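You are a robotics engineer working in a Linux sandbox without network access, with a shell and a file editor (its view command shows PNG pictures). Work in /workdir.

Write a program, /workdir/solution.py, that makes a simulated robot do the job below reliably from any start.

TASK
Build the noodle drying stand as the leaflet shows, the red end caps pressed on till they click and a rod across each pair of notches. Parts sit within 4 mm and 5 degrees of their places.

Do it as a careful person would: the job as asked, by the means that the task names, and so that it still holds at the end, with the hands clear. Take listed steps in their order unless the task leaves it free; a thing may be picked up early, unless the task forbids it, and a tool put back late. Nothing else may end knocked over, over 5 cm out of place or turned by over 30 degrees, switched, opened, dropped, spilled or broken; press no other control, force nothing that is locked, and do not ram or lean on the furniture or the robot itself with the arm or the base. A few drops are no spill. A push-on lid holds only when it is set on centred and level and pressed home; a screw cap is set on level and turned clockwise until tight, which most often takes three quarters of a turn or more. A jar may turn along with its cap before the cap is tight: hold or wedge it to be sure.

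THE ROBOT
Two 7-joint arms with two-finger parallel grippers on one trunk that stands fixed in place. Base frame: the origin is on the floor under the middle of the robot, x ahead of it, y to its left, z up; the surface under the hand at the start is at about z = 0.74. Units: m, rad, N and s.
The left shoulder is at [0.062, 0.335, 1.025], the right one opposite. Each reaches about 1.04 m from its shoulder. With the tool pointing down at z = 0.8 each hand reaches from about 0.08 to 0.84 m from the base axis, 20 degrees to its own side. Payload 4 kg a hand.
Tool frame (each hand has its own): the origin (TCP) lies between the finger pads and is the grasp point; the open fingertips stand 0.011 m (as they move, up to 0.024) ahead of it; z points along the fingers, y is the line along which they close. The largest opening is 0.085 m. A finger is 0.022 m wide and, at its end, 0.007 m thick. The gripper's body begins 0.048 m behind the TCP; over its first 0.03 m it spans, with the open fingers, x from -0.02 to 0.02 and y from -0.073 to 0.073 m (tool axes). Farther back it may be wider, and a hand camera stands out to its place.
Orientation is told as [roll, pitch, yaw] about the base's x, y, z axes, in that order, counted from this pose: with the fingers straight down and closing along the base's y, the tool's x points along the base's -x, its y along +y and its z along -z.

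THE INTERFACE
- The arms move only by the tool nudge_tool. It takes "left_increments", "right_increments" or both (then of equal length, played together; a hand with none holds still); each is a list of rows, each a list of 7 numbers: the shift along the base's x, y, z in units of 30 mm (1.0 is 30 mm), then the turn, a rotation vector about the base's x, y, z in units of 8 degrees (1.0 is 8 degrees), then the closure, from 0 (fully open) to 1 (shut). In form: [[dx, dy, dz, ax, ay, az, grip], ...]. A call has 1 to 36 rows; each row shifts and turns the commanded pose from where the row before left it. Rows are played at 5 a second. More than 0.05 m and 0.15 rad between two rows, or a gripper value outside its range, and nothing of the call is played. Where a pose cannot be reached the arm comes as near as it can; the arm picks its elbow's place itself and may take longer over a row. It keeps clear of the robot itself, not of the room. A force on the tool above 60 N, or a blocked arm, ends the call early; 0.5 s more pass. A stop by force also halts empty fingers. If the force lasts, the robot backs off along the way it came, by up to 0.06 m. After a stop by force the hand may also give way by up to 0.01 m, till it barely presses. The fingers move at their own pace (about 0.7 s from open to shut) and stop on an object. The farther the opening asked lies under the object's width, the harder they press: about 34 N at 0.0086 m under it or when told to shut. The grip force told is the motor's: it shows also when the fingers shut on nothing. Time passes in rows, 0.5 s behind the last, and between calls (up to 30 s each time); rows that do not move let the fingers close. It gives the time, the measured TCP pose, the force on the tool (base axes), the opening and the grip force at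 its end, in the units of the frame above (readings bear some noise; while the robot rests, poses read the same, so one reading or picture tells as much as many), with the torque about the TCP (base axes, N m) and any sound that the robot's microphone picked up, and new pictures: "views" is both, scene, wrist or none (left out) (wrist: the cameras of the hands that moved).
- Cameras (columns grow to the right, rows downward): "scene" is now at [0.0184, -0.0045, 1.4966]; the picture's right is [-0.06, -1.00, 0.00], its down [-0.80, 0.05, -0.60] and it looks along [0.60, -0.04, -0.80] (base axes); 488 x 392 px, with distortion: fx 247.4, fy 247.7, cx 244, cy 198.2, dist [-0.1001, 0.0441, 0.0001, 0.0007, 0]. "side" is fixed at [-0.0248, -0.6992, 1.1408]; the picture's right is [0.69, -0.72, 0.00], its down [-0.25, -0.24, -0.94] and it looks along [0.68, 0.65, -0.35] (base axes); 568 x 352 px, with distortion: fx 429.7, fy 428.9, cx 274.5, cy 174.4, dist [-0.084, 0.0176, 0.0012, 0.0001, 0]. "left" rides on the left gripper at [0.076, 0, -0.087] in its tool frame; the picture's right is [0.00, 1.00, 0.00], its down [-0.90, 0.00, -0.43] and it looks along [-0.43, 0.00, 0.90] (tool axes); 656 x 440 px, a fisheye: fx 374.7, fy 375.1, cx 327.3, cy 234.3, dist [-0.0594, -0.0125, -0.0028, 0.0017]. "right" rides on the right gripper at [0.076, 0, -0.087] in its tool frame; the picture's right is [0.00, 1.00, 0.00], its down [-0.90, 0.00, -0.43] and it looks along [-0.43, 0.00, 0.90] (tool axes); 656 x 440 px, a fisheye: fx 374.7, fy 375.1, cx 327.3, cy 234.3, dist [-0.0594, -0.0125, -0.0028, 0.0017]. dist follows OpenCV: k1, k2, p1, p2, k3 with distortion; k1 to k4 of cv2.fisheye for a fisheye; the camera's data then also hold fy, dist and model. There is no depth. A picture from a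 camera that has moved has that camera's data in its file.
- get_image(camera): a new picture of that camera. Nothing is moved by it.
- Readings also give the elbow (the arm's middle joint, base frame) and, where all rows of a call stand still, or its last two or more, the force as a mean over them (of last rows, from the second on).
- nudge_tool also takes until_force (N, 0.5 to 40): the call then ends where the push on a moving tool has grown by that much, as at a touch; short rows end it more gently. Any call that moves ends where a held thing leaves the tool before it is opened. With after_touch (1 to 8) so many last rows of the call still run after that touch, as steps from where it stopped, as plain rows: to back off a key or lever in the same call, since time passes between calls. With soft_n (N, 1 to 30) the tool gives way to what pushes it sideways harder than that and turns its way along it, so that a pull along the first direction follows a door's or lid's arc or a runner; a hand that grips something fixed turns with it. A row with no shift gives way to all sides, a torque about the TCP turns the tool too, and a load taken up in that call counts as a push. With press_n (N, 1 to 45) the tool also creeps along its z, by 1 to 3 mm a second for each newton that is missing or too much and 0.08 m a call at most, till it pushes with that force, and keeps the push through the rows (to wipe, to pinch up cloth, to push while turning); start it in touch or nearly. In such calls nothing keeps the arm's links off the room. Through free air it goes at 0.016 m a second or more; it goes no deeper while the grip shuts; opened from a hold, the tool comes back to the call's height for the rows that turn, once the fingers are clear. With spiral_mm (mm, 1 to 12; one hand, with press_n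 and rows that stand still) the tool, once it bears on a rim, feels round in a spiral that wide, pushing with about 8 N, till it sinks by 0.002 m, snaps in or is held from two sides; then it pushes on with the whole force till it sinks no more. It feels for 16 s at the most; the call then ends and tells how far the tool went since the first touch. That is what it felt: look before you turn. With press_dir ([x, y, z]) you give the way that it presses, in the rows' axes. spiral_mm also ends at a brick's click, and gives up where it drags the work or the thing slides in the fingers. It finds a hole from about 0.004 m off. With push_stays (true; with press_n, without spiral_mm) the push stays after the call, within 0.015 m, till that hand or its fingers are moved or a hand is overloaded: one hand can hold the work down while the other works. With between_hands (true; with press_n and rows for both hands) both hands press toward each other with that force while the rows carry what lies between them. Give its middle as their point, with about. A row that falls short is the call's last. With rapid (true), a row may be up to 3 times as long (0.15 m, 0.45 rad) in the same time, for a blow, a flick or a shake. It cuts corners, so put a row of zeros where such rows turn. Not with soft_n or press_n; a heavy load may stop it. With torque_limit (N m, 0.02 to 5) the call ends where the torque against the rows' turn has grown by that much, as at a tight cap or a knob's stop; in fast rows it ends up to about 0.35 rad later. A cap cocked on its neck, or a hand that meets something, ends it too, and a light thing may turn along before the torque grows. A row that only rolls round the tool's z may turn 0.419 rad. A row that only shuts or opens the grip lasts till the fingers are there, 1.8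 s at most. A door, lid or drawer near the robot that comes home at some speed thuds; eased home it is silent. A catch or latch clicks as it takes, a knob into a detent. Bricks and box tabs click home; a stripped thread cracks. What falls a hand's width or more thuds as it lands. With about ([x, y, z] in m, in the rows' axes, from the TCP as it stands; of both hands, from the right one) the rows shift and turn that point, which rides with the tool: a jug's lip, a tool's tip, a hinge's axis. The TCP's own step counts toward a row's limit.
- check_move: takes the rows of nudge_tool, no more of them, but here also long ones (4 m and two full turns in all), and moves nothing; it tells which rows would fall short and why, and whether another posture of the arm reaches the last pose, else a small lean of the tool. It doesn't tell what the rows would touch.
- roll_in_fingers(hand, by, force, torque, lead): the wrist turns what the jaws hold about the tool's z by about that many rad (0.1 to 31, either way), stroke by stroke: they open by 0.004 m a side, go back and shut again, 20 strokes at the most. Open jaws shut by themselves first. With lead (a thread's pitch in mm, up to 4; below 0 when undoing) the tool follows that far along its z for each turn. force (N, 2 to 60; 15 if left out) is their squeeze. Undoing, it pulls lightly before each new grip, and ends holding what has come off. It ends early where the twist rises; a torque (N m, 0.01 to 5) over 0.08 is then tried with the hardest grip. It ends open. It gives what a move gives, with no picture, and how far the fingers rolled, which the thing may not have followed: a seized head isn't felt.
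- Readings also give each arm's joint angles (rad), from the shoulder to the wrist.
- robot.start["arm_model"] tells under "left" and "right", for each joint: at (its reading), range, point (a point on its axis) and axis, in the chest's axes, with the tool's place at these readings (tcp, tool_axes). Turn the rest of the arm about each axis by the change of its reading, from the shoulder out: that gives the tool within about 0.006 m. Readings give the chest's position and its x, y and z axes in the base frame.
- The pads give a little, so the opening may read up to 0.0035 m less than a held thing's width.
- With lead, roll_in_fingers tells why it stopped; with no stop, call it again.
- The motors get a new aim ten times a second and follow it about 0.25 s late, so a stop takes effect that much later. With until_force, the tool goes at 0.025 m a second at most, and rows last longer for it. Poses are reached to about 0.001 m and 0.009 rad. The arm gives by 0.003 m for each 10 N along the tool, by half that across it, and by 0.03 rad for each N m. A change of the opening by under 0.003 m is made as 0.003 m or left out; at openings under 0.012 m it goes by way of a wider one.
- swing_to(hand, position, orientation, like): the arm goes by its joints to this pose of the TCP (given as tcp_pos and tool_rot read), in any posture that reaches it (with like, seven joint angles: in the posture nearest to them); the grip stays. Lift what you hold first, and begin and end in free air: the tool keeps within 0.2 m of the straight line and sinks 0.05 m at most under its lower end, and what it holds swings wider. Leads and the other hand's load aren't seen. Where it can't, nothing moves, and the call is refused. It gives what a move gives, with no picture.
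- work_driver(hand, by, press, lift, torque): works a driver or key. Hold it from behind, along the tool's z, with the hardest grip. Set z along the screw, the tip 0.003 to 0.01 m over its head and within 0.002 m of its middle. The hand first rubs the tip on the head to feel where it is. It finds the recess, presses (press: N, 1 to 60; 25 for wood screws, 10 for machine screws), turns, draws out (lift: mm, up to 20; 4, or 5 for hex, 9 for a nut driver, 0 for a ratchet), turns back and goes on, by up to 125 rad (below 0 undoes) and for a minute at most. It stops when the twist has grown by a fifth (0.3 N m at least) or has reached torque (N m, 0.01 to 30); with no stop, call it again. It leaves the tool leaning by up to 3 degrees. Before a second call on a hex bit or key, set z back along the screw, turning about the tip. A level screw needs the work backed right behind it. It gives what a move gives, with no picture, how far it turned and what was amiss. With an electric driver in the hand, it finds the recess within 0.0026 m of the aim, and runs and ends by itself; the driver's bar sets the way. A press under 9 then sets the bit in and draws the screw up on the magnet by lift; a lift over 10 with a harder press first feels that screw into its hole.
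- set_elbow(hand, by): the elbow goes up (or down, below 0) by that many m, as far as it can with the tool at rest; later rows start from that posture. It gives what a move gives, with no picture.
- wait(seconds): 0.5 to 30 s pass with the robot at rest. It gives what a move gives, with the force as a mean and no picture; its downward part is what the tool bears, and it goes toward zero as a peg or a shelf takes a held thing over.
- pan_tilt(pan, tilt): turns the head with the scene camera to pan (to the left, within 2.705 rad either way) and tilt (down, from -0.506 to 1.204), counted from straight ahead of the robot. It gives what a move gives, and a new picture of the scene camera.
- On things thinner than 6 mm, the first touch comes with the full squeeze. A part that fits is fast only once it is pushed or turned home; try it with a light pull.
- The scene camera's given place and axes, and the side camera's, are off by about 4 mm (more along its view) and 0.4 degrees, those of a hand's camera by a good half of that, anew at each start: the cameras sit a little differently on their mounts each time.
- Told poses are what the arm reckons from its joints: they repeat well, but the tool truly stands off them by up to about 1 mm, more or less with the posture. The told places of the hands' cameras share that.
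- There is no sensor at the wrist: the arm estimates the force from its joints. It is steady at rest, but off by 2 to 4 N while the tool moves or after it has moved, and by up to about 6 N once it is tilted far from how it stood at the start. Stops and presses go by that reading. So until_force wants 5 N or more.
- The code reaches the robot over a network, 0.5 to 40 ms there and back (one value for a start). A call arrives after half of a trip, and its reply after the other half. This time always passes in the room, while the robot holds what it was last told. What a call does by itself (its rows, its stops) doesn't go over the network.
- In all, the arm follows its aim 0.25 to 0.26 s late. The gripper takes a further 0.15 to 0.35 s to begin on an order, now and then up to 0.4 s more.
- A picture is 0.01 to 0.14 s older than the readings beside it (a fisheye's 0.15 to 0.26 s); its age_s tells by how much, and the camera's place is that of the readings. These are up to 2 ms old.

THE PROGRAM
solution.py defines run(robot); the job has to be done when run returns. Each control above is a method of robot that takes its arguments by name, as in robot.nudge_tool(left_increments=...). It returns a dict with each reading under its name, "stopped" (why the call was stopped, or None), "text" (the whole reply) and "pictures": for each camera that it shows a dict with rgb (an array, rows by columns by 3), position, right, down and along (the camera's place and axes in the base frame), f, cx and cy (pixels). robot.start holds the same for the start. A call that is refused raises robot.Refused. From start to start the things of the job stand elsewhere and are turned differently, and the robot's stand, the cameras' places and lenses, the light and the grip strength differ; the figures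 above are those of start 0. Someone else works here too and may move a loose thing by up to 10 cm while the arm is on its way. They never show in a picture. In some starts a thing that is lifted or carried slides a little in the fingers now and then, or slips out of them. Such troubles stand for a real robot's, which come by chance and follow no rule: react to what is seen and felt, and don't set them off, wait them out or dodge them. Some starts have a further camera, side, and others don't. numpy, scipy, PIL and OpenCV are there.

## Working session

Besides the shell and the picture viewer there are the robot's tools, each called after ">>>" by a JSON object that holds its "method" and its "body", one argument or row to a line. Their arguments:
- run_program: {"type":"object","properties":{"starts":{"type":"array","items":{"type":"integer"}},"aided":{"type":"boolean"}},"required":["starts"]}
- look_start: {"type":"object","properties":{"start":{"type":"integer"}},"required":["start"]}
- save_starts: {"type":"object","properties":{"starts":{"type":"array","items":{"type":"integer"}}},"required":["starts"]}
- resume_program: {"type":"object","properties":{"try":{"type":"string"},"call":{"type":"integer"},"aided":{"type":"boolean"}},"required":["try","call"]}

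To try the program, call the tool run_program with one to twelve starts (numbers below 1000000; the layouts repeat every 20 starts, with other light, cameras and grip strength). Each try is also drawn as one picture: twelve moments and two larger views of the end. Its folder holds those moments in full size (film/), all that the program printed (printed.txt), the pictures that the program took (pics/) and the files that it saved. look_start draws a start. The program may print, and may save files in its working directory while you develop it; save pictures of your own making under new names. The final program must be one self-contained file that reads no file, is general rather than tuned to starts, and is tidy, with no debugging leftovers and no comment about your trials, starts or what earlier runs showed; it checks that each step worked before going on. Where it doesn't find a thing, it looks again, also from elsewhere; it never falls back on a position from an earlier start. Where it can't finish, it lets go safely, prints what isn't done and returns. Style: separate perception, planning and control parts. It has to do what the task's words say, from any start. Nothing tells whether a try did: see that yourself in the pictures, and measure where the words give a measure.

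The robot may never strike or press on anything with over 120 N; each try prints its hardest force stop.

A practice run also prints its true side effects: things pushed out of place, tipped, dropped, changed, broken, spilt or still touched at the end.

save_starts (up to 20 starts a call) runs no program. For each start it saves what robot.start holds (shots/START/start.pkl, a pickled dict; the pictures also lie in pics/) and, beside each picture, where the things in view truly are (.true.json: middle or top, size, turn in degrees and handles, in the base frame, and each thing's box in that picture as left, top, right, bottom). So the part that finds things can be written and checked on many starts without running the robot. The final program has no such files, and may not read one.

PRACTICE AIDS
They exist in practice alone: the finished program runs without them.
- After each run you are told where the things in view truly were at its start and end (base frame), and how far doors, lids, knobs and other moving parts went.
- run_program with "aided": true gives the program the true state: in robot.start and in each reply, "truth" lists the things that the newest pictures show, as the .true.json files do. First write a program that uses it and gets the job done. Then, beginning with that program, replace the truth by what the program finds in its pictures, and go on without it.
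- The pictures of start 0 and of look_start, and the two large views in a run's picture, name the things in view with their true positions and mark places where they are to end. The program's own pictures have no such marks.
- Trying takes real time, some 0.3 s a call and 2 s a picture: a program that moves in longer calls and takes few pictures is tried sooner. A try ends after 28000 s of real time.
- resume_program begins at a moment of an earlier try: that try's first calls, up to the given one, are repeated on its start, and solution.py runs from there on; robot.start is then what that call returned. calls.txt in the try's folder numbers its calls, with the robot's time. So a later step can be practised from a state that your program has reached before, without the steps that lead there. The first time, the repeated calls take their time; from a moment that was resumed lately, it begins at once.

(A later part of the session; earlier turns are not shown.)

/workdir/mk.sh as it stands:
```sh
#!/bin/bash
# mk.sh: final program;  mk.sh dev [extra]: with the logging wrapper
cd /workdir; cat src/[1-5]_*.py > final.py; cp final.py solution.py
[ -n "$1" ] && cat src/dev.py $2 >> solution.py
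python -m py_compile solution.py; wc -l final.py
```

```bash
cd /workdir && cat src/4_control.py src/5_job.py
```

```text
# =============================================================================
# Control: one arm with its fingers and its camera
# =============================================================================

SHIFT_UNIT, TURN_UNIT, MOST_ROWS = 0.03, np.radians(8), 36
FEELING_STRIDE = (0.003, 0.02)
TOUCH_FORCE, LIFT_FORCE = 7.0, 25.0
PARKED_JOINTS = [-0.8, 0.55, -0.6, 1.3, 0.3, 1.4, 1.9]


class Mishap(Exception):
    """A step did not go as planned, so that things have to be looked at anew."""


class Arm:
    """Moves one hand, and keeps track of what it holds (load: a body in the tool's frame)."""

    def __init__(self, robot, hand):
        self.robot, self.hand, self.side = robot, hand, SIDE[hand]
        self.chain = Chain(robot.start, hand)
        self.reading = robot.start
        self.opening, self.load, self.clicked = FULL_OPENING, None, False
        self.mount, self.table_colour = np.zeros(6), None
        self.home = Pose((0.50, 0.53 * self.side, 1.10), tool_axes(np.zeros(3), self.side * np.pi / 2))

    @property
    def tool(self):
        axes = Rotation.from_euler("xyz", self.reading[self.hand + "_tool_rot"]).as_matrix() @ FINGERS_DOWN
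        return Pose(self.reading[self.hand + "_tcp_pos"], axes)

    @property
    def posture(self):
        return Posture(self.chain, self.tool, self.reading[self.hand + "_joint angles"])

    @property
    def width(self):
        return self.reading[self.hand + "_grip_width"]

    @property
    def twisted(self):
        """Whether the shoulder has wound itself up or flipped over."""
        joints = self.posture.joints
        return joints[1] < 0 or np.abs(joints[[0, 2, 4]]).max() > 2.2

    def note(self, reading):
        self.reading = reading
        self.clicked |= any(line.startswith("heard") and ("snap" in line or "click" in line)
                            for line in reading["text"].splitlines())
        if self.load and self.width < THICKNESS[self.load.kind] - 0.006:
            kind, self.load = self.load.kind, None
            raise Mishap(f"a {kind} slipped out of the fingers")

    def play(self, poses, **how):
        """Lead the tool through the poses. Tells whether it was stopped on the way."""
        closure = float(np.clip(1 - self.opening / FULL_OPENING, 0, 1))
        steps = [pose_error(a, b) / np.repeat((SHIFT_UNIT, TURN_UNIT), 3) for a, b in zip([self.tool] + poses, poses)]
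        rows = [[*map(float, step), closure] for step in steps]
        for i in range(0, len(rows), MOST_ROWS):
            self.note(self.robot.nudge_tool(**{self.hand + "_increments": rows[i:i + MOST_ROWS]}, **how))
            if self.reading["stopped"]:
                return True
        return False

    def move(self, poses):
        """Follow the poses through free air and come to rest at the last."""
        for _ in range(3):
            if self.play(poses + poses[-1:]):
                raise Mishap("the arm was stopped: " + self.reading["stopped"])
            if (pose_gaps(self.tool, poses[-1]) < (0.002, 0.02)).all():
                return
            poses = sweep(self.tool, poses[-1])
        if (pose_gaps(self.tool, poses[-1]) > (0.005, 0.05)).any():
            raise Mishap("the arm fell short of a pose")

    def go(self, goal):
        self.move(sweep(self.tool, goal))

    def shift(self, vector):
        self.go(self.tool.shifted(vector))

    def feel(self, goal, force=TOUCH_FORCE):
        """Go slowly to the goal, but stop at a touch. Tells how far from it the tool ends."""
        self.play(sweep(self.tool, goal, stride=FEELING_STRIDE), until_force=force)
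        return np.linalg.norm(goal.p - self.tool.p)

    def press(self, force):
        self.play([self.tool] * 8, press_n=force, press_dir=[0, 0, -1])

    def grip(self, opening):
        if opening != self.opening:
            self.opening = opening
            self.play([self.tool] * 2)

    def rest(self, seconds):
        self.note(self.robot.wait(seconds=seconds))

    def unwind(self):
        """Bring the joints into their usual posture at the home pose."""
        angles = Rotation.from_matrix(self.home.R @ FINGERS_DOWN).as_euler("xyz")
        try:
            self.note(self.robot.swing_to(hand=self.hand, position=self.home.p.tolist(),
                                          orientation=angles.tolist(), like=PARKED_JOINTS))
        except self.robot.Refused:
            print(f"The {self.hand} arm keeps its posture.")

    def look(self):
        picture = self.robot.get_image(camera=self.hand)["pictures"][self.hand]
        return self.develop(View(picture, self.tool, self.width))

    def develop(self, view):
        """Give a view what is known of its camera."""
        if self.table_colour is not None:
            view.materials = materials(view.rgb, self.table_colour)
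        return view.remount(self.mount)


# =============================================================================
# The job: fill the seats in the leaflet's order, and look anew after any mishap
# =============================================================================

MOST_MISHAPS = 20
PRESSES = (15, 28, 45)
SEATING_OFFSETS = (0, 0, 0.0025, -0.0025, 0.005, -0.005)

# Views for the left hand, mirrored for the right: (target from the base's middle, lean, yaw, distance).
BASE_VIEWS = [
    ((0, 0), (0, 0), 1.6, 0.40), ((0, 0), (0, -0.5), 1.6, 0.34), ((0, 0), (-0.5, -0.1), 2.4, 0.32),
    ((0, 0), (0, -0.1), 3.1, 0.30), ((0, 0), (0.3, -0.2), 3.6, 0.34),
]
SURVEY_VIEWS = [
    ((0, 0.04), (0, -0.2), 4.7, 0.37), ((0, 0.26), (0, -0.2), 4.7, 0.37), ((-0.15, 0), (0, 0), 3.1, 0.37),
    ((-0.08, 0.27), (0, 0), 3.1, 0.37), ((0.05, 0.28), (-0.2, -0.1), 1.6, 0.37),
]
SEARCH_VIEWS = [
    ((0, 0), (0, -0.7), 3.1, 0.35), ((0, 0.05), (-0.5, 0), 4.7, 0.33), ((-0.15, 0.2), (0, 0), 1.6, 0.35),
    ((0.2, 0.3), (0, -0.3), 1.6, 0.38), ((0.2, 0.3), (0, -0.3), 0.5, 0.38), ((0, 0.45), (0, 0), 1.6, 0.38),
    ((-0.1, 0.45), (0, 0), 3.1, 0.38),
]


class Impasse(Exception):
    """The job cannot be taken any further."""


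class Job:
    def __init__(self, robot):
        self.robot = robot
        self.arms = [Arm(robot, hand) for hand in ("left", "right")]
        self.bench = None
        self.active = None          # the arm that is away from its home
        self.way_back = []          # shifts that lead the active hand out from among the things
        self.origin = None          # where the held part came from
        self.clicked = set()
        self.shunned = []           # grasps that were tried and came to nothing

    # ---- getting about ----

    def space(self, but=None):
        if self.bench is None or self.bench.area is None:
            return Space(self.bench.bodies() if self.bench else [], NOMINAL_TABLE + POST_LENGTH)
        return Space(self.bench.bodies(but), self.bench.table, self.bench.clutter)

    def travel(self, arm, goal):
        if self.active not in (None, arm):
            self.park(self.active)
        self.active = arm
        way = route(arm.posture, goal, self.space(), arm.opening, arm.load)
        if way is None:
            raise Mishap("no free way was found")
        arm.move(way)

    def park(self, arm):
        self.travel(arm, arm.home)
        if arm.twisted and not arm.load:
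            arm.unwind()
        self.active = None

    def back_out(self, arm):
        while self.way_back:
            arm.shift(self.way_back.pop(0))

    def let_go(self, arm, way_out):
        opening, arm.load = THICKNESS[arm.load.kind] + FINGER_PLAY, None
        self.way_back = [way_out]
        arm.grip(opening)
        self.back_out(arm)

    # ---- looking ----

    def take_views(self, arm, stations):
        views, base = [], self.bench.stand.pose
        for (x, y), (roll, pitch), yaw, distance in stations:
            stops = viewpoints(base.p + (x, arm.side * y, 0), (arm.side * roll, pitch), arm.side * yaw, distance)
            _, stop = easiest(arm.posture, stops, self.space(), FULL_OPENING, 8)
            if stop:
                self.travel(arm, stop.tool)
                arm.grip(FULL_OPENING)
                views.append(arm.look())
        return views

    def find_bench(self):
        """Find the base roughly, and the leaflet, with the head's camera."""
        for arm in self.arms:
            self.park(arm)
        for pan, tilt in ((0, 0.95), (0.4, 0.95), (-0.4, 0.95), (0, 0.65)):
            view = View(self.robot.pan_tilt(pan=pan, tilt=tilt)["pictures"]["scene"])
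            fit = fit_body(Body("base", find_base(view)), [view], (), LYING_FLAT + [0, 0, 0.01, 0, 0, 0])
            if fit.sides > 0.6:
                self.bench = Bench(Pose([*fit.pose.p[:2], NOMINAL_TABLE + BASE_SIZE[2] / 2], fit.pose.R))
                view.materials = materials(view.rgb, table_colour([view], fit.pose))
                self.bench.leaflet = find_leaflet([view], fit.pose)
                return
        raise Impasse("the base was not found")

    def learn_camera(self, arm):
        """Find how the hand's camera sits and sees colours, from views of the base. Gives the survey's views."""
        close = self.take_views(arm, BASE_VIEWS)
        wide = self.take_views(arm, SURVEY_VIEWS)
        for view in close:
            rough = fit_body(Body("base", find_base(view)), [view], (), LYING_FLAT, reaches=(12, 8, 6, 4, 2))
            result = calibrate(close + wide, rough.pose) if rough.sides > 0.7 else None
            if result:
                arm.mount, base = result
                arm.table_colour = table_colour(close + wide, base)
                self.bench.stand, self.bench.table = Body("base", base), base.p[2] - BASE_SIZE[2] / 2
                return [arm.develop(view) for view in wide]
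        raise Mishap(f"the {arm.hand} hand's camera did not make out the base")

    def take_stock(self):
        """Look over the whole bench, and from more places if a part is not to be seen."""
        if self.bench is None:
            self.find_bench()
        views = []
        arms = sorted(self.arms, key=lambda arm: arm is not self.active)
        for arm in arms:
            views += self.learn_camera(arm) if arm.table_colour is None else self.take_views(arm, SURVEY_VIEWS)
        self.bench.survey(views)
        for arm in reversed(arms):
            if any(self.bench.lacking(kind) for kind in SEATS):
                more = self.take_views(arm, SEARCH_VIEWS)
                self.bench.survey(views + more)
                views += more
        self.clicked &= set(self.bench.stand.filled)

    def look_again_for_stand(self, arm):
        """The stand is not where it was: find it from higher up."""
        arm.shift(0.1 * UP)
        views = [arm.look()]
        for idle in self.arms if not self.bench.refit_stand(views, search=True) else ():
            if idle is not arm:
                if not self.bench.refit_stand(self.take_views(idle, SURVEY_VIEWS), search=True):
                    raise Mishap("the stand was lost from sight")

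    # ---- fetching ----

    def choose(self, kind, goals_for):
        """The arm, the part of this kind and the grasp by which it gets most easily to one of its goals."""
        pairs = [(arm, part) for arm in self.arms for part in self.bench.loose if part.kind == kind]
        pairs.sort(key=lambda pair: np.linalg.norm(pair[1].pose.p - pair[0].home.p))
        choice = None
        for bound in (1.5, 4.0, 25.0):
            for arm, part in pairs:
                change = 0.7 * (arm is not self.active) + 6 * max(-arm.side * part.pose.p[1] - 0.05, 0)
                cost, stop = plan_fetch(arm.posture, part, goals_for(part), self.space(part),
                                        self.bench.floor_under(part), self.shunned, bound - change)
                if stop:
                    bound, choice = cost + change - 0.3, (arm, part, stop)
            if choice:
                break
        return choice

    def pick(self, arm, part, stop):
        """Look at the part from close by, grasp it, and lift it free."""
        kind, others = part.kind, solids_of(self.bench.bodies(part))
        self.shunned.append(stop.tool)
        arm.grip(THICKNESS[kind] + FINGER_PLAY)
        self.travel(arm, stop.entry)
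        near = STANDOFF * unit(stop.way_out)
        self.way_back = [stop.way_out - near]
        if np.linalg.norm(self.way_back[0]) > 0.001:
            arm.go(stop.tool.shifted(near))
        fit = fit_body(part, [arm.look()], others)
        if not fit.good or misfit(fit.body, part)[0] > 0.008:
            self.shunned.pop()
            raise Mishap(f"a {kind} is not where it was")
        grasp = fit.pose @ part.pose.inverse() @ stop.tool
        arm.go(grasp.shifted(0.6 * near))
        self.way_back = [stop.way_out]
        if arm.feel(grasp) > 0.003:
            raise Mishap(f"the fingers met something on their way to a {kind}")
        arm.grip(0.0)
        if not -0.0045 < arm.width - THICKNESS[kind] < 0.003:
            arm.grip(THICKNESS[kind] + FINGER_PLAY)
            raise Mishap(f"the fingers did not close on a {kind}")
        self.bench.loose.remove(part)
        arm.load, self.origin = in_hand(fit.body, arm.tool), fit.body
        if arm.feel(arm.tool.shifted(first_lift(part)), LIFT_FORCE) > 0.006:
            self.let_go(arm, stop.way_out)
            raise Mishap(f"a {kind} does not come free")
        self.way_back = [stop.way_out * (0.3 if stop.way_out[2] > 0.99 * STANDOFF and is_upright(part) else 1)]
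        self.back_out(arm)
        self.shunned.pop()

    def set_down(self, arm, goals):
        """Lay the held part down at one of the goals."""
        _, stop = easiest(arm.posture, releases(goals, arm.load), self.space(), THICKNESS[arm.load.kind] + FINGER_PLAY)
        if stop is None:
            raise Mishap(f"no place was found to lay a {arm.load.kind} down")
        self.travel(arm, stop.tool.shifted(0.035 * UP))
        self.way_back = [0.035 * UP]
        arm.feel(stop.tool.shifted(-0.001 * UP))
        self.let_go(arm, stop.way_out)

    def resting_places(self, part):
        return resting_places(part, self.space(part), self.bench.area)

    # ---- placing ----

    def plan_release(self, arm, seat, staying):
        present = arm.tool @ arm.load.pose if staying else None
        goals = [(0, pose) for pose in alike(self.bench.stand.seated(seat), present)]
        stops = releases(goals, arm.load, arm.tool if staying else None)
        _, stop = easiest(arm.posture, stops, self.space(), THICKNESS[seat[0]] + FINGER_PLAY)
        if stop is None:
            raise Mishap(f"the {seat[0]} cannot be brought to its seat as it is held")
        return stop

    def line_up(self, arm, seat, stop):
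        """Hold the part just over its seat, as both are seen. Gives the stop for seating it."""
        height = (SINKING[seat[0]] + HOVER) * UP
        for _ in range(5):
            hover = stop.tool.shifted(height)
            if (pose_gaps(arm.tool, hover) < (0.02, 0.2)).all():
                arm.go(hover)
            else:
                self.travel(arm, hover)
            view = arm.look()
            held = fit_load(arm.load, view)
            if held.sides > 0.6:
                arm.load = in_hand(held.body, view.tool)
            seen = self.bench.refit_stand([view], held.body.solids())
            if not seen:
                self.look_again_for_stand(arm)
            stop = self.plan_release(arm, seat, seen)
            if seen and (pose_gaps(hover, stop.tool.shifted(height)) < (0.005, 0.04)).all():
                return stop
        raise Mishap(f"the {seat[0]} could not be lined up with its seat")

    def lower(self, arm, stop, offset):
        """Lower the part till it touches, and tell whether it has sunk into its seat."""
        kind = arm.load.kind
        tip = arm.load.pose.map(-LENGTH[kind] / 2 * UP * (kind in ("post", "cap")))
        target = stop.tool.map(tip) + offset * unit(np.cross(stop.tool.R[:, 1], UP))
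        over = stop.tool.shifted(target - stop.tool.map(tip) + (SINKING[kind] + 0.006) * UP)
        arm.go(over)
        self.way_back = [(SINKING[kind] + HOVER) * UP]
        aside = (target - arm.tool.map(tip)) * (1, 1, 0)
        start = arm.tool.shifted(aside)
        end = start.shifted((target[2] - start.map(tip)[2] - 0.002) * UP)
        arm.play([start] + sweep(start, end, stride=FEELING_STRIDE), until_force=TOUCH_FORCE)
        return arm.tool.map(tip)[2] - target[2] < min(0.5 * SINKING[kind], 0.005)

    def place(self, arm, seat):
        kind = seat[0]
        stop = self.plan_release(arm, seat, False)
        arm.clicked = False
        for offset in SEATING_OFFSETS:
            stop = self.line_up(arm, seat, stop)
            if self.lower(arm, stop, offset * (kind != "rod")):
                break
            self.way_back = []
            arm.go(stop.tool.shifted((SINKING[kind] + HOVER) * UP))
        else:
            raise Mishap(f"a {kind} does not go into its seat")
        self.let_go(arm, stop.way_out)
        if arm.clicked and kind == "cap":
            self.clicked.add(seat)
        view = arm.look()
        self.bench.refit_stand([view], self.bench.stand.seated(seat).solids())
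        if not self.bench.check_seat(seat, [view]):
            raise Mishap(f"a {kind} is not seen to sit right")

    def press_home(self, seat):
        """Press a cap with the shut fingertips till it clicks."""
        top = self.bench.stand.seated(seat).pose.p + (CAP_LENGTH / 2 + 0.006) * UP
        leans = [np.zeros(3)] + [0.25 * heading(spin) for spin in SPINS[::3]]
        axes = [tool_axes(lean, spin) for lean in leans for spin in SPINS[::2]]
        stops = [Stop(Pose(top - fingertip(0) * R[:, 2], R), way_out=0.015 * UP) for R in axes]
        plans = [(*easiest(arm.posture, stops, self.space(), 0.0), arm) for arm in self.arms]
        _, stop, arm = min(plans, key=lambda plan: plan[0] + 2 * (plan[2] is not self.active))
        if stop is None:
            raise Impasse("a cap cannot be reached for pressing")
        arm.grip(0.0)
        self.travel(arm, stop.entry)
        arm.go(stop.tool)
        arm.clicked, self.way_back = False, [0.03 * UP]
        arm.feel(stop.tool.shifted(-0.008 * UP))
        for force in PRESSES:
            if not arm.clicked:
                arm.press(force)
        self.back_out(arm)
        if not arm.clicked:
            raise Mishap("a cap did not click")
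        self.clicked.add(seat)

    # ---- the whole ----

    def open_seats(self):
        filled = self.bench.stand.filled if self.bench else ()
        return [seat for seat in ORDER if seat not in filled or seat[0] == "cap" and seat not in self.clicked]

    def fill(self, seat):
        if seat in self.bench.stand.filled:
            return self.press_home(seat)
        kind = seat[0]
        if self.active and self.active.twisted:
            self.park(self.active)
        goals = [(0, pose) for pose in alike(self.bench.stand.seated(seat))]
        choice = self.choose(kind, lambda part: goals)
        if choice:
            self.pick(*choice)
            return self.place(choice[0], seat)
        choice = self.choose(kind, self.resting_places)
        if choice is None:
            raise Mishap(f"no {kind} was found that can be grasped")
        arm, part, stop = choice
        goals = self.resting_places(part)
        self.pick(arm, part, stop)
        self.set_down(arm, goals)
        raise Mishap(f"a {kind} had to be turned over first")

    def free_hands(self):
        """Back the working hand out, and have it lay down what it holds."""
        arm = self.active
        if arm:
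            if arm.opening == 0 and not arm.load:
                arm.rest(1.5)
            self.back_out(arm)
            if arm.load:
                self.set_down(arm, [(0, self.origin.pose)] + self.resting_places(self.origin))

    def build(self):
        """Work till a look over the whole stand shows every seat filled."""
        mishaps = 0
        while mishaps < MOST_MISHAPS:
            try:
                self.free_hands()
                self.take_stock()
                if not self.open_seats():
                    return
                while self.open_seats():
                    self.fill(self.open_seats()[0])
            except Mishap as mishap:
                print(f"Looking again: {mishap}.")
            mishaps += 1
        raise Impasse("too many things went wrong")

    def withdraw(self):
        """Leave with empty hands, well clear of the stand."""
        for step in (self.free_hands, self.free_hands, lambda: self.active and self.park(self.active)):
            try:
                step()
            except Mishap as mishap:
                print(f"On withdrawing: {mishap}.")


def run(robot):
    job = Job(robot)
    try:
        job.build()
    except Impasse as impasse:
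        print(f"Giving up: {impasse}.")
    job.withdraw()
    undone = ", ".join(f"{kind} {number + 1}" for kind, number in job.open_seats())
    print(f"Not done: {undone}." if undone else "The stand is built.")
```

```bash
cd /workdir && cat src/dev.py pt.py t9.py show.py ed.py; ls runs | tail -8
```

```text
# ======================= DEV WRAPPER (not part of the final program) =======================
import pickle, time, traceback, sys, io, contextlib
LOG, TXT = [], []
class D: truth = {}; t = 0; tag = ''; job = None; n = 0; calls = 0
KIND = {'noodle rod': 'rod', 'notched rail': 'rail', 'post': 'post', 'red end cap': 'cap', 'wooden base': 'base'}
def say(*a): TXT.append('%6.1f c%d ' % (D.t, D.calls) + ' '.join(str(np.round(x, 3).tolist()) if isinstance(x, np.ndarray) else str(x) for x in a))
def mm(v): return np.round(np.asarray(v) * 1e3, 1).tolist()
def terr(b):
    c = [t for t in D.truth.get('now', []) if KIND.get(t['name']) == b.kind]
    if not c: return ''
    t = min(c, key=lambda t: np.linalg.norm(b.pose.p - t['centre']))
    return 'terr %s tilt %s' % (mm(b.pose.p - t['centre']), t['tilt'])
class Spy:
    def __init__(s, r): s.r = r; s.start = r.start; s.Refused = r.Refused
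    def __getattr__(s, n):
        def f(**k):
            o = getattr(s.r, n)(**k); D.calls += 1; D.t = o.get('time_s', D.t)
            if o.get('truth'): D.truth['now'] = o['truth']
            x = [l[:150] for l in o['text'].split('\n') if l.startswith('heard') or 'out of reach' in l or 'fell short' in l]
            if n == 'nudge_tool':
                h = 'left' if 'left_increments' in k else 'right'
                if x or o['stopped'] or 'until_force' in k or 'press_n' in k: say('   ', h, len(k[h + '_increments']), o[h + '_tcp_pos'], 'F', o[h + '_force'], 'w', o[h + '_grip_width'], (o['stopped'] or '')[:70], x or '')
            elif n != 'get_image': say('   ', n, x or '')
            if n in ('get_image', 'pan_tilt'): D.pic = dict(list(o['pictures'].values())[0])
            return o
        return f
def after(owner, name, post=None, pre=None):
    get = (lambda: owner[name]) if isinstance(owner, dict) else (lambda: getattr(owner, name))
    old = get()
    def new(*a, **k):
        if pre: pre(*a, **k)
        t = time.process_time(); r = old(*a, **k)
        if post: post(r, time.process_time() - t, *a, **k)
        return r
    owner.__setitem__(name, new) if isinstance(owner, dict) else setattr(owner, name, new)
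def _look(v, dt, arm):
    d = D.pic; d['rgb'] = cv2.imencode('.jpg', d['rgb'], [1, 95])[1]; b = D.job.bench
    pk = lambda x: x and (x.kind, x.pose.p, x.pose.R, x.filled)
    v.idx = len(LOG)
    LOG.append(dict(t='pic', tag=D.tag, cam=arm.hand, pic=d, pose=(v.tool.p, v.tool.R), w=v.opening, truth=D.truth.get('now'), mount=arm.mount, colour=arm.table_colour,
                    load=pk(arm.load), bodies=[pk(x) for x in b.bodies()], table=b.table, q=arm.posture.joints, views=None))
    say('  look', v.idx, D.tag, arm.hand)
after(Arm, 'look', _look)
def tag(t):
    def f(*a, **k): D.tag = t
    return f
def tl(T): l, y = lean_and_yaw(T.R); return 'at %s lean %s yaw %.1f' % (np.round(T.p, 3).tolist(), np.round(l[:2], 2).tolist(), y)
after(Job, 'take_views', pre=tag('survey'))
after(Job, 'pick', pre=lambda s, arm, part, stop: (tag('pick ' + part.kind)(), say('PICK', arm.hand, part.kind, part.pose.p, part.pose.axis, tl(stop.tool), 'out', stop.way_out, 'q', np.round(arm.posture.joints, 1))))
after(Job, 'choose', lambda r, dt, *a: say('  choose %.1fs' % dt))
after(Job, 'line_up', lambda r, dt, s, arm, seat, stop: say('  lined up', tl(r.tool)), lambda s, arm, seat, stop: tag('hover %s%d' % seat)())
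after(Job, 'lower', lambda r, dt, s, arm, stop, off: (say('  lower', r, 'off', mm(arm.tool.p - stop.tool.p)), tag('done')()))
after(Job, 'learn_camera', lambda r, dt, s, arm: say('CAM', mm(arm.mount), terr(s.bench.stand)))
after(Job, 'press_home', pre=lambda s, seat: say('PRESS', seat))
after(Job, 'set_down', pre=lambda s, arm, g: say('SETDOWN', len(g)))
def _load(f, dt, load, v):
    p = v.tool.inverse() @ f.pose
    say('  load %.2f %.2f n%d' % (f.sides, f.ends, f.count), mm(p.p - load.pose.p), 'rot %.1f' % np.degrees(turn_vector(p.R @ load.pose.R.T)[1]), terr(f.body), '%.1fs' % dt)
after(globals(), 'fit_load', _load)
def _fit(f, dt, body, views, *a, **k):
    who = sys._getframe(2).f_code.co_name
    if who in ('pick', 'check_seat', 'refit_stand') and (len(views) == 1 or f.sides > 0.5 or who == 'refit_stand'):
        say('  %s %s %.2f %.2f n%d' % (who, body.kind, f.sides, f.ends, f.count), mm(f.pose.p - body.pose.p), 'rot %.1f' % np.degrees(pose_gaps(f.pose, body.pose)[1]), terr(f.body) if len(views) == 1 else '')
after(globals(), 'fit_body', _fit)
def _survey(r, dt, b, views):
    say('SURVEY %.1fs' % dt, [v.idx for v in views], 'filled', len(b.stand.filled), 'lacking', [b.lacking(k) for k in SEATS], [(p.kind, np.round(p.pose.p, 3).tolist(), round(p.pose.axis[2], 1)) for p in b.loose if p.kind == (D.job.open_seats() or [[0]])[0][0]])
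after(Bench, 'survey', _survey)
after(Job, '__init__', lambda r, dt, s, robot: setattr(D, 'job', s))
_run = run
def run(robot):
    global print
    real = print; out = []
    def print(*a): say('PRINT', *a); out.append(' '.join(a).replace('Looking again: ', ''))
    t = time.process_time()
    try: _run(Spy(robot))
    except Exception: TXT.append(traceback.format_exc()); out.append(traceback.format_exc()[-500:])
    finally:
        pickle.dump(LOG, open('log.pkl', 'wb')); open('full.txt', 'w').write('\n'.join(TXT))
    real(' | '.join(out)[-700:], 'cpu %.0f' % (time.process_time() - t), 'pics', len(LOG))
import sys,time,importlib.util
import glob
exec(''.join(open(f).read() for f in sorted(glob.glob('src/[1-5]_*.py'))))
from show import pics,montage
def mkview(l):
    tool=Pose(*l['pose'])
    if l['cam'] not in SIDE: return View(l['pic'])
    return View(l['pic'],tool,l['w'])
def draw(v,bodies,others=(),sc=1,mask=True):
    im=np.clip(v.rgb,0,255).astype(np.uint8)[...,::-1].copy()
    if mask: im[v.unblocked<0.5]+=np.uint8([40,0,0])
    im=cv2.resize(im,None,fx=sc,fy=sc,interpolation=cv2.INTER_CUBIC)
    for b in bodies:
        m=Matches(v,b,[s for o in bodies if o is not b for s in o.solids()]+list(others),2.0)
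        for p,ok in zip(v.project(m.points),m.found&(np.abs(m.offsets)<1.3)):
            cv2.circle(im,tuple(np.round(((p+0.5)*sc-0.5)*16).astype(int)),12,(0,255,0) if ok else (255,0,255),-1,cv2.LINE_AA,4)
    return im

def setup(r):
    L=pics(r); out={}
    for h in SIDE:
        V=[mkview(l) for l in L if l['cam']==h]
        b=fit_body(Body('base',find_base(V[0])),V[:1],(),LYING_FLAT,reaches=(12,8,6,4,2)).pose
        x,f=calibrate(V,b)
        for v in V: v.remount(x)
        c=table_colour(V,f)
        for v in V: v.materials=materials(v.rgb,c)
        out[h]=(V,f,c,x)
    return L,out

KIND={'noodle rod':'rod','notched rail':'rail','post':'post','red end cap':'cap','wooden base':'base'}
def tbody(t):
    k=KIND[t['name']]; y=np.radians(t['yaw'])
    if k=='base': R=turn((y+np.pi/2)*UP)
    elif k=='rail': R=axes_along(heading(y))
    elif t['tilt']>45: R=axes_along(heading(y+np.pi/2))
    else: R=np.eye(3)
    return Body(k,Pose(t['centre'],R))
def truths(L):
    T={}
    for l in L:
        for t in l['truth'] or []:
            if t['name'] in KIND: T[(t['name'],tuple(np.round(t['centre'],2)))]=t
    return [tbody(t) for t in T.values()]
mm=lambda v:np.round(np.asarray(v)*1e3,1).tolist()
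import sys
exec(open('t7.py').read())
k=seat[0]; o=THICKNESS[k]+FINGER_PLAY; print([np.round(A.posture.joints,1) for A in J.arms])
for part in [p for p in J.bench.loose if p.kind==k]:
  print(np.round(part.pose.p,3),np.round(part.pose.R,2).tolist()); sp=J.space(part); S=sorted(grasps(part,J.bench.table),key=lambda s:s.cost)
  for s in S[:3]:
    print(tl(s.tool),'c%.1f'%s.cost,'crowd %.1f'%sp.crowding(s.tool,s.shifts(),o),[float(round(A.posture.reach(s.tool)[0],1)) for A in J.arms],np.round(in_hand(part,s.tool).pose.R,1).tolist())
    for q in releases(goals,in_hand(part,s.tool)): print('   ',tl(q.tool),sp.crowding(q.tool,q.shifts(),o))
import sys,pickle,cv2,numpy as np
def pics(run):
    L=[l for l in pickle.load(open(run+'/log.pkl','rb')) if l.get('t','pic')=='pic']
    for l in L:
        if l['pic']['rgb'].ndim<3: l['pic']['rgb']=cv2.imdecode(l['pic']['rgb'],1)
    return L
def montage(ims,cols=3,out='tmp/a.png'):
    ims=list(ims)
    while len(ims)%cols: ims.append(0*ims[0])
    cv2.imwrite(out,np.vstack([np.hstack(ims[i:i+cols]) for i in range(0,len(ims),cols)]))
if __name__=='__main__':
    L=pics(sys.argv[1])
    if len(sys.argv)==2:
        print(' | '.join(f"{i} {l['tag']}" for i,l in enumerate(L))); sys.exit()
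    ims=[]
    for i in map(int,sys.argv[2:]):
        im=cv2.resize(L[i]['pic']['rgb'][...,::-1],(656,440)); cv2.putText(im,f"{i} {L[i]['tag']}",(5,18),0,0.6,(0,255,255),1); ims.append(im)
    montage(ims)
class Ed:
    def __init__(s,f): s.f=f; s.p=open(f).read()
    def rep(s,a,b):
        assert s.p.count(a)==1,(s.p.count(a),a)
        s.p=s.p.replace(a,b); return s
    def between(s,a,b,new):
        assert s.p.count(a)==1,(s.p.count(a),a)
        i=s.p.index(a); j=s.p.index(b,i) if b else len(s.p); s.p=s.p[:i]+new+s.p[j:]; return s
    def save(s): open(s.f,'w').write(s.p)
011_start2
011_start6
011_start8
012_start11
012_start15
012_start2
012_start6
012_start8
```

```bash
cd /workdir && ./mk.sh dev
```

```text
1775 final.py
```

>>> {"method": "run_program", "body": {
  "starts": [6,8],
  "aided": true
}}

```text
start 6: the program ran to its end; ended at 1345 s after 616 calls; force stops 0; side effects: none; picture: runs/013_start6/film.png
truly, at the start (base frame, m): wooden base middle [0.433, -0.133, 0.755], turned -92.0 degrees; post middle [0.508, -0.437, 0.831], turned -90.0 degrees; post middle [0.453, -0.437, 0.831], turned -90.0 degrees; post middle [0.398, -0.437, 0.831], turned -90.0 degrees; post middle [0.343, -0.437, 0.831], turned -90.0 degrees; notched rail middle [0.314, -0.157, 0.75], turned -88.0 degrees; notched rail middle [0.246, -0.19, 0.75], turned -88.0 degrees; noodle rod middle [0.383, 0.034, 0.758], turned -90.0 degrees; noodle rod middle [0.39, 0.07, 0.758], turned -90.0 degrees; noodle rod middle [0.404, 0.106, 0.758], turned -89.0 degrees; noodle rod middle [0.383, 0.14, 0.758], turned -90.0 degrees; noodle rod middle [0.374, 0.175, 0.758], turned -90.0 degrees; noodle rod middle [0.387, 0.261, 0.746], turned -85.0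 degrees; red end cap middle [0.429, -0.37, 0.751], turned -22.0 degrees; red end cap middle [0.394, -0.325, 0.751], turned -113.0 degrees; red end cap middle [0.34, -0.352, 0.751], turned -101.0 degrees
truly, at the end (base frame, m): wooden base middle [0.437, -0.147, 0.755], turned -91.0 degrees; post middle [0.499, -0.026, 0.836], turned -90.0 degrees; post middle [0.378, -0.024, 0.836], turned -94.0 degrees; post middle [0.495, -0.27, 0.836], turned -91.0 degrees; post middle [0.375, -0.269, 0.836], turned -91.0 degrees; notched rail middle [0.497, -0.149, 0.905], turned -91.0 degrees; notched rail middle [0.33, -0.178, 0.75], turned -87.0 degrees; noodle rod middle [0.383, 0.034, 0.758], turned -90.0 degrees; noodle rod middle [0.39, 0.07, 0.758], turned -90.0 degrees; noodle rod middle [0.404, 0.106, 0.758], turned -89.0 degrees; noodle rod middle [0.383, 0.14, 0.758], turned -90.0 degrees; noodle rod middle [0.374, 0.175, 0.758], turned -90.0 degrees; noodle rod middle [0.387, 0.261, 0.746], turned -85.0 degrees; red end cap middle [0.429, -0.37, 0.751], turned -22.0 degrees; red end cap middle [0.394, -0.325, 0.751], turned -113.0 degrees; red end cap middle [0.34, -0.352, 0.751], turned -101.0 degrees
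 rail was found that can be grasped. | no rail was found that can be grasped. | no rail was found that can be grasped. | no rail was found that can be grasped. | no rail was found that can be grasped. | no rail was found that can be grasped. | no rail was found that can be grasped. | no rail was found that can be grasped. | no rail was found that can be grasped. | no rail was found that can be grasped. | no rail was found that can be grasped. | no rail was found that can be grasped. | no rail was found that can be grasped. | no rail was found that can be grasped. | Giving up: too many things went wrong. | Not done: rail 2, cap 1, cap 2, cap 3, cap 4, rod 1, rod 2, rod 3, rod 4, rod 5, rod 6. cpu 258 pics 258

start 8: the program ran to its end; ended at 575 s after 377 calls; force stops 0; side effects: none; picture: runs/013_start8/film.png
truly, at the start (base frame, m): wooden base middle [0.536, -0.169, 0.755], turned -90.0 degrees; post middle [0.608, -0.437, 0.831], turned -90.0 degrees; post middle [0.553, -0.437, 0.831], turned -90.0 degrees; post middle [0.498, -0.437, 0.831], turned -90.0 degrees; post middle [0.443, -0.437, 0.831], turned -90.0 degrees; notched rail middle [0.408, -0.155, 0.75], turned -87.0 degrees; notched rail middle [0.34, -0.135, 0.75], turned -92.0 degrees; noodle rod middle [0.483, 0.034, 0.758], turned -90.0 degrees; noodle rod middle [0.474, 0.069, 0.758], turned -89.0 degrees; noodle rod middle [0.483, 0.106, 0.758], turned -90.0 degrees; noodle rod middle [0.483, 0.14, 0.758], turned -90.0 degrees; noodle rod middle [0.483, 0.178, 0.758], turned -90.0 degrees; noodle rod middle [0.458, 0.255, 0.746], turned -74.0 degrees; red end cap middle [0.624, -0.375, 0.751], turned -102.0 degrees; red end cap middle [0.556, -0.374, 0.751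], turned -88.0 degrees; red end cap middle [0.383, -0.336, 0.751], turned -94.0 degrees
truly, at the end (base frame, m): wooden base middle [0.536, -0.169, 0.755], turned -90.0 degrees; post middle [0.475, -0.29, 0.836], turned -90.0 degrees; post middle [0.476, -0.046, 0.836], turned -89.0 degrees; post middle [0.596, -0.047, 0.836], turned -90.0 degrees; post middle [0.596, -0.291, 0.836], turned -90.0 degrees; notched rail middle [0.596, -0.169, 0.905], turned -90.0 degrees; notched rail middle [0.475, -0.168, 0.905], turned -90.0 degrees; noodle rod middle [0.536, -0.078, 0.913], turned -90.0 degrees; noodle rod middle [0.537, -0.115, 0.913], turned -90.0 degrees; noodle rod middle [0.536, -0.151, 0.913], turned -90.0 degrees; noodle rod middle [0.536, -0.186, 0.913], turned -91.0 degrees; noodle rod middle [0.536, -0.223, 0.913], turned -90.0 degrees; noodle rod middle [0.536, -0.259, 0.913], turned -90.0 degrees; red end cap middle [0.476, -0.046, 0.926], turned -72.0 degrees; red end cap middle [0.596, -0.047, 0.926], turned -116.0 degrees; red end cap middle [0.475, -0.29, 0.926], turned -124.0 degrees
The stand is built. cpu 47 pics 93
```

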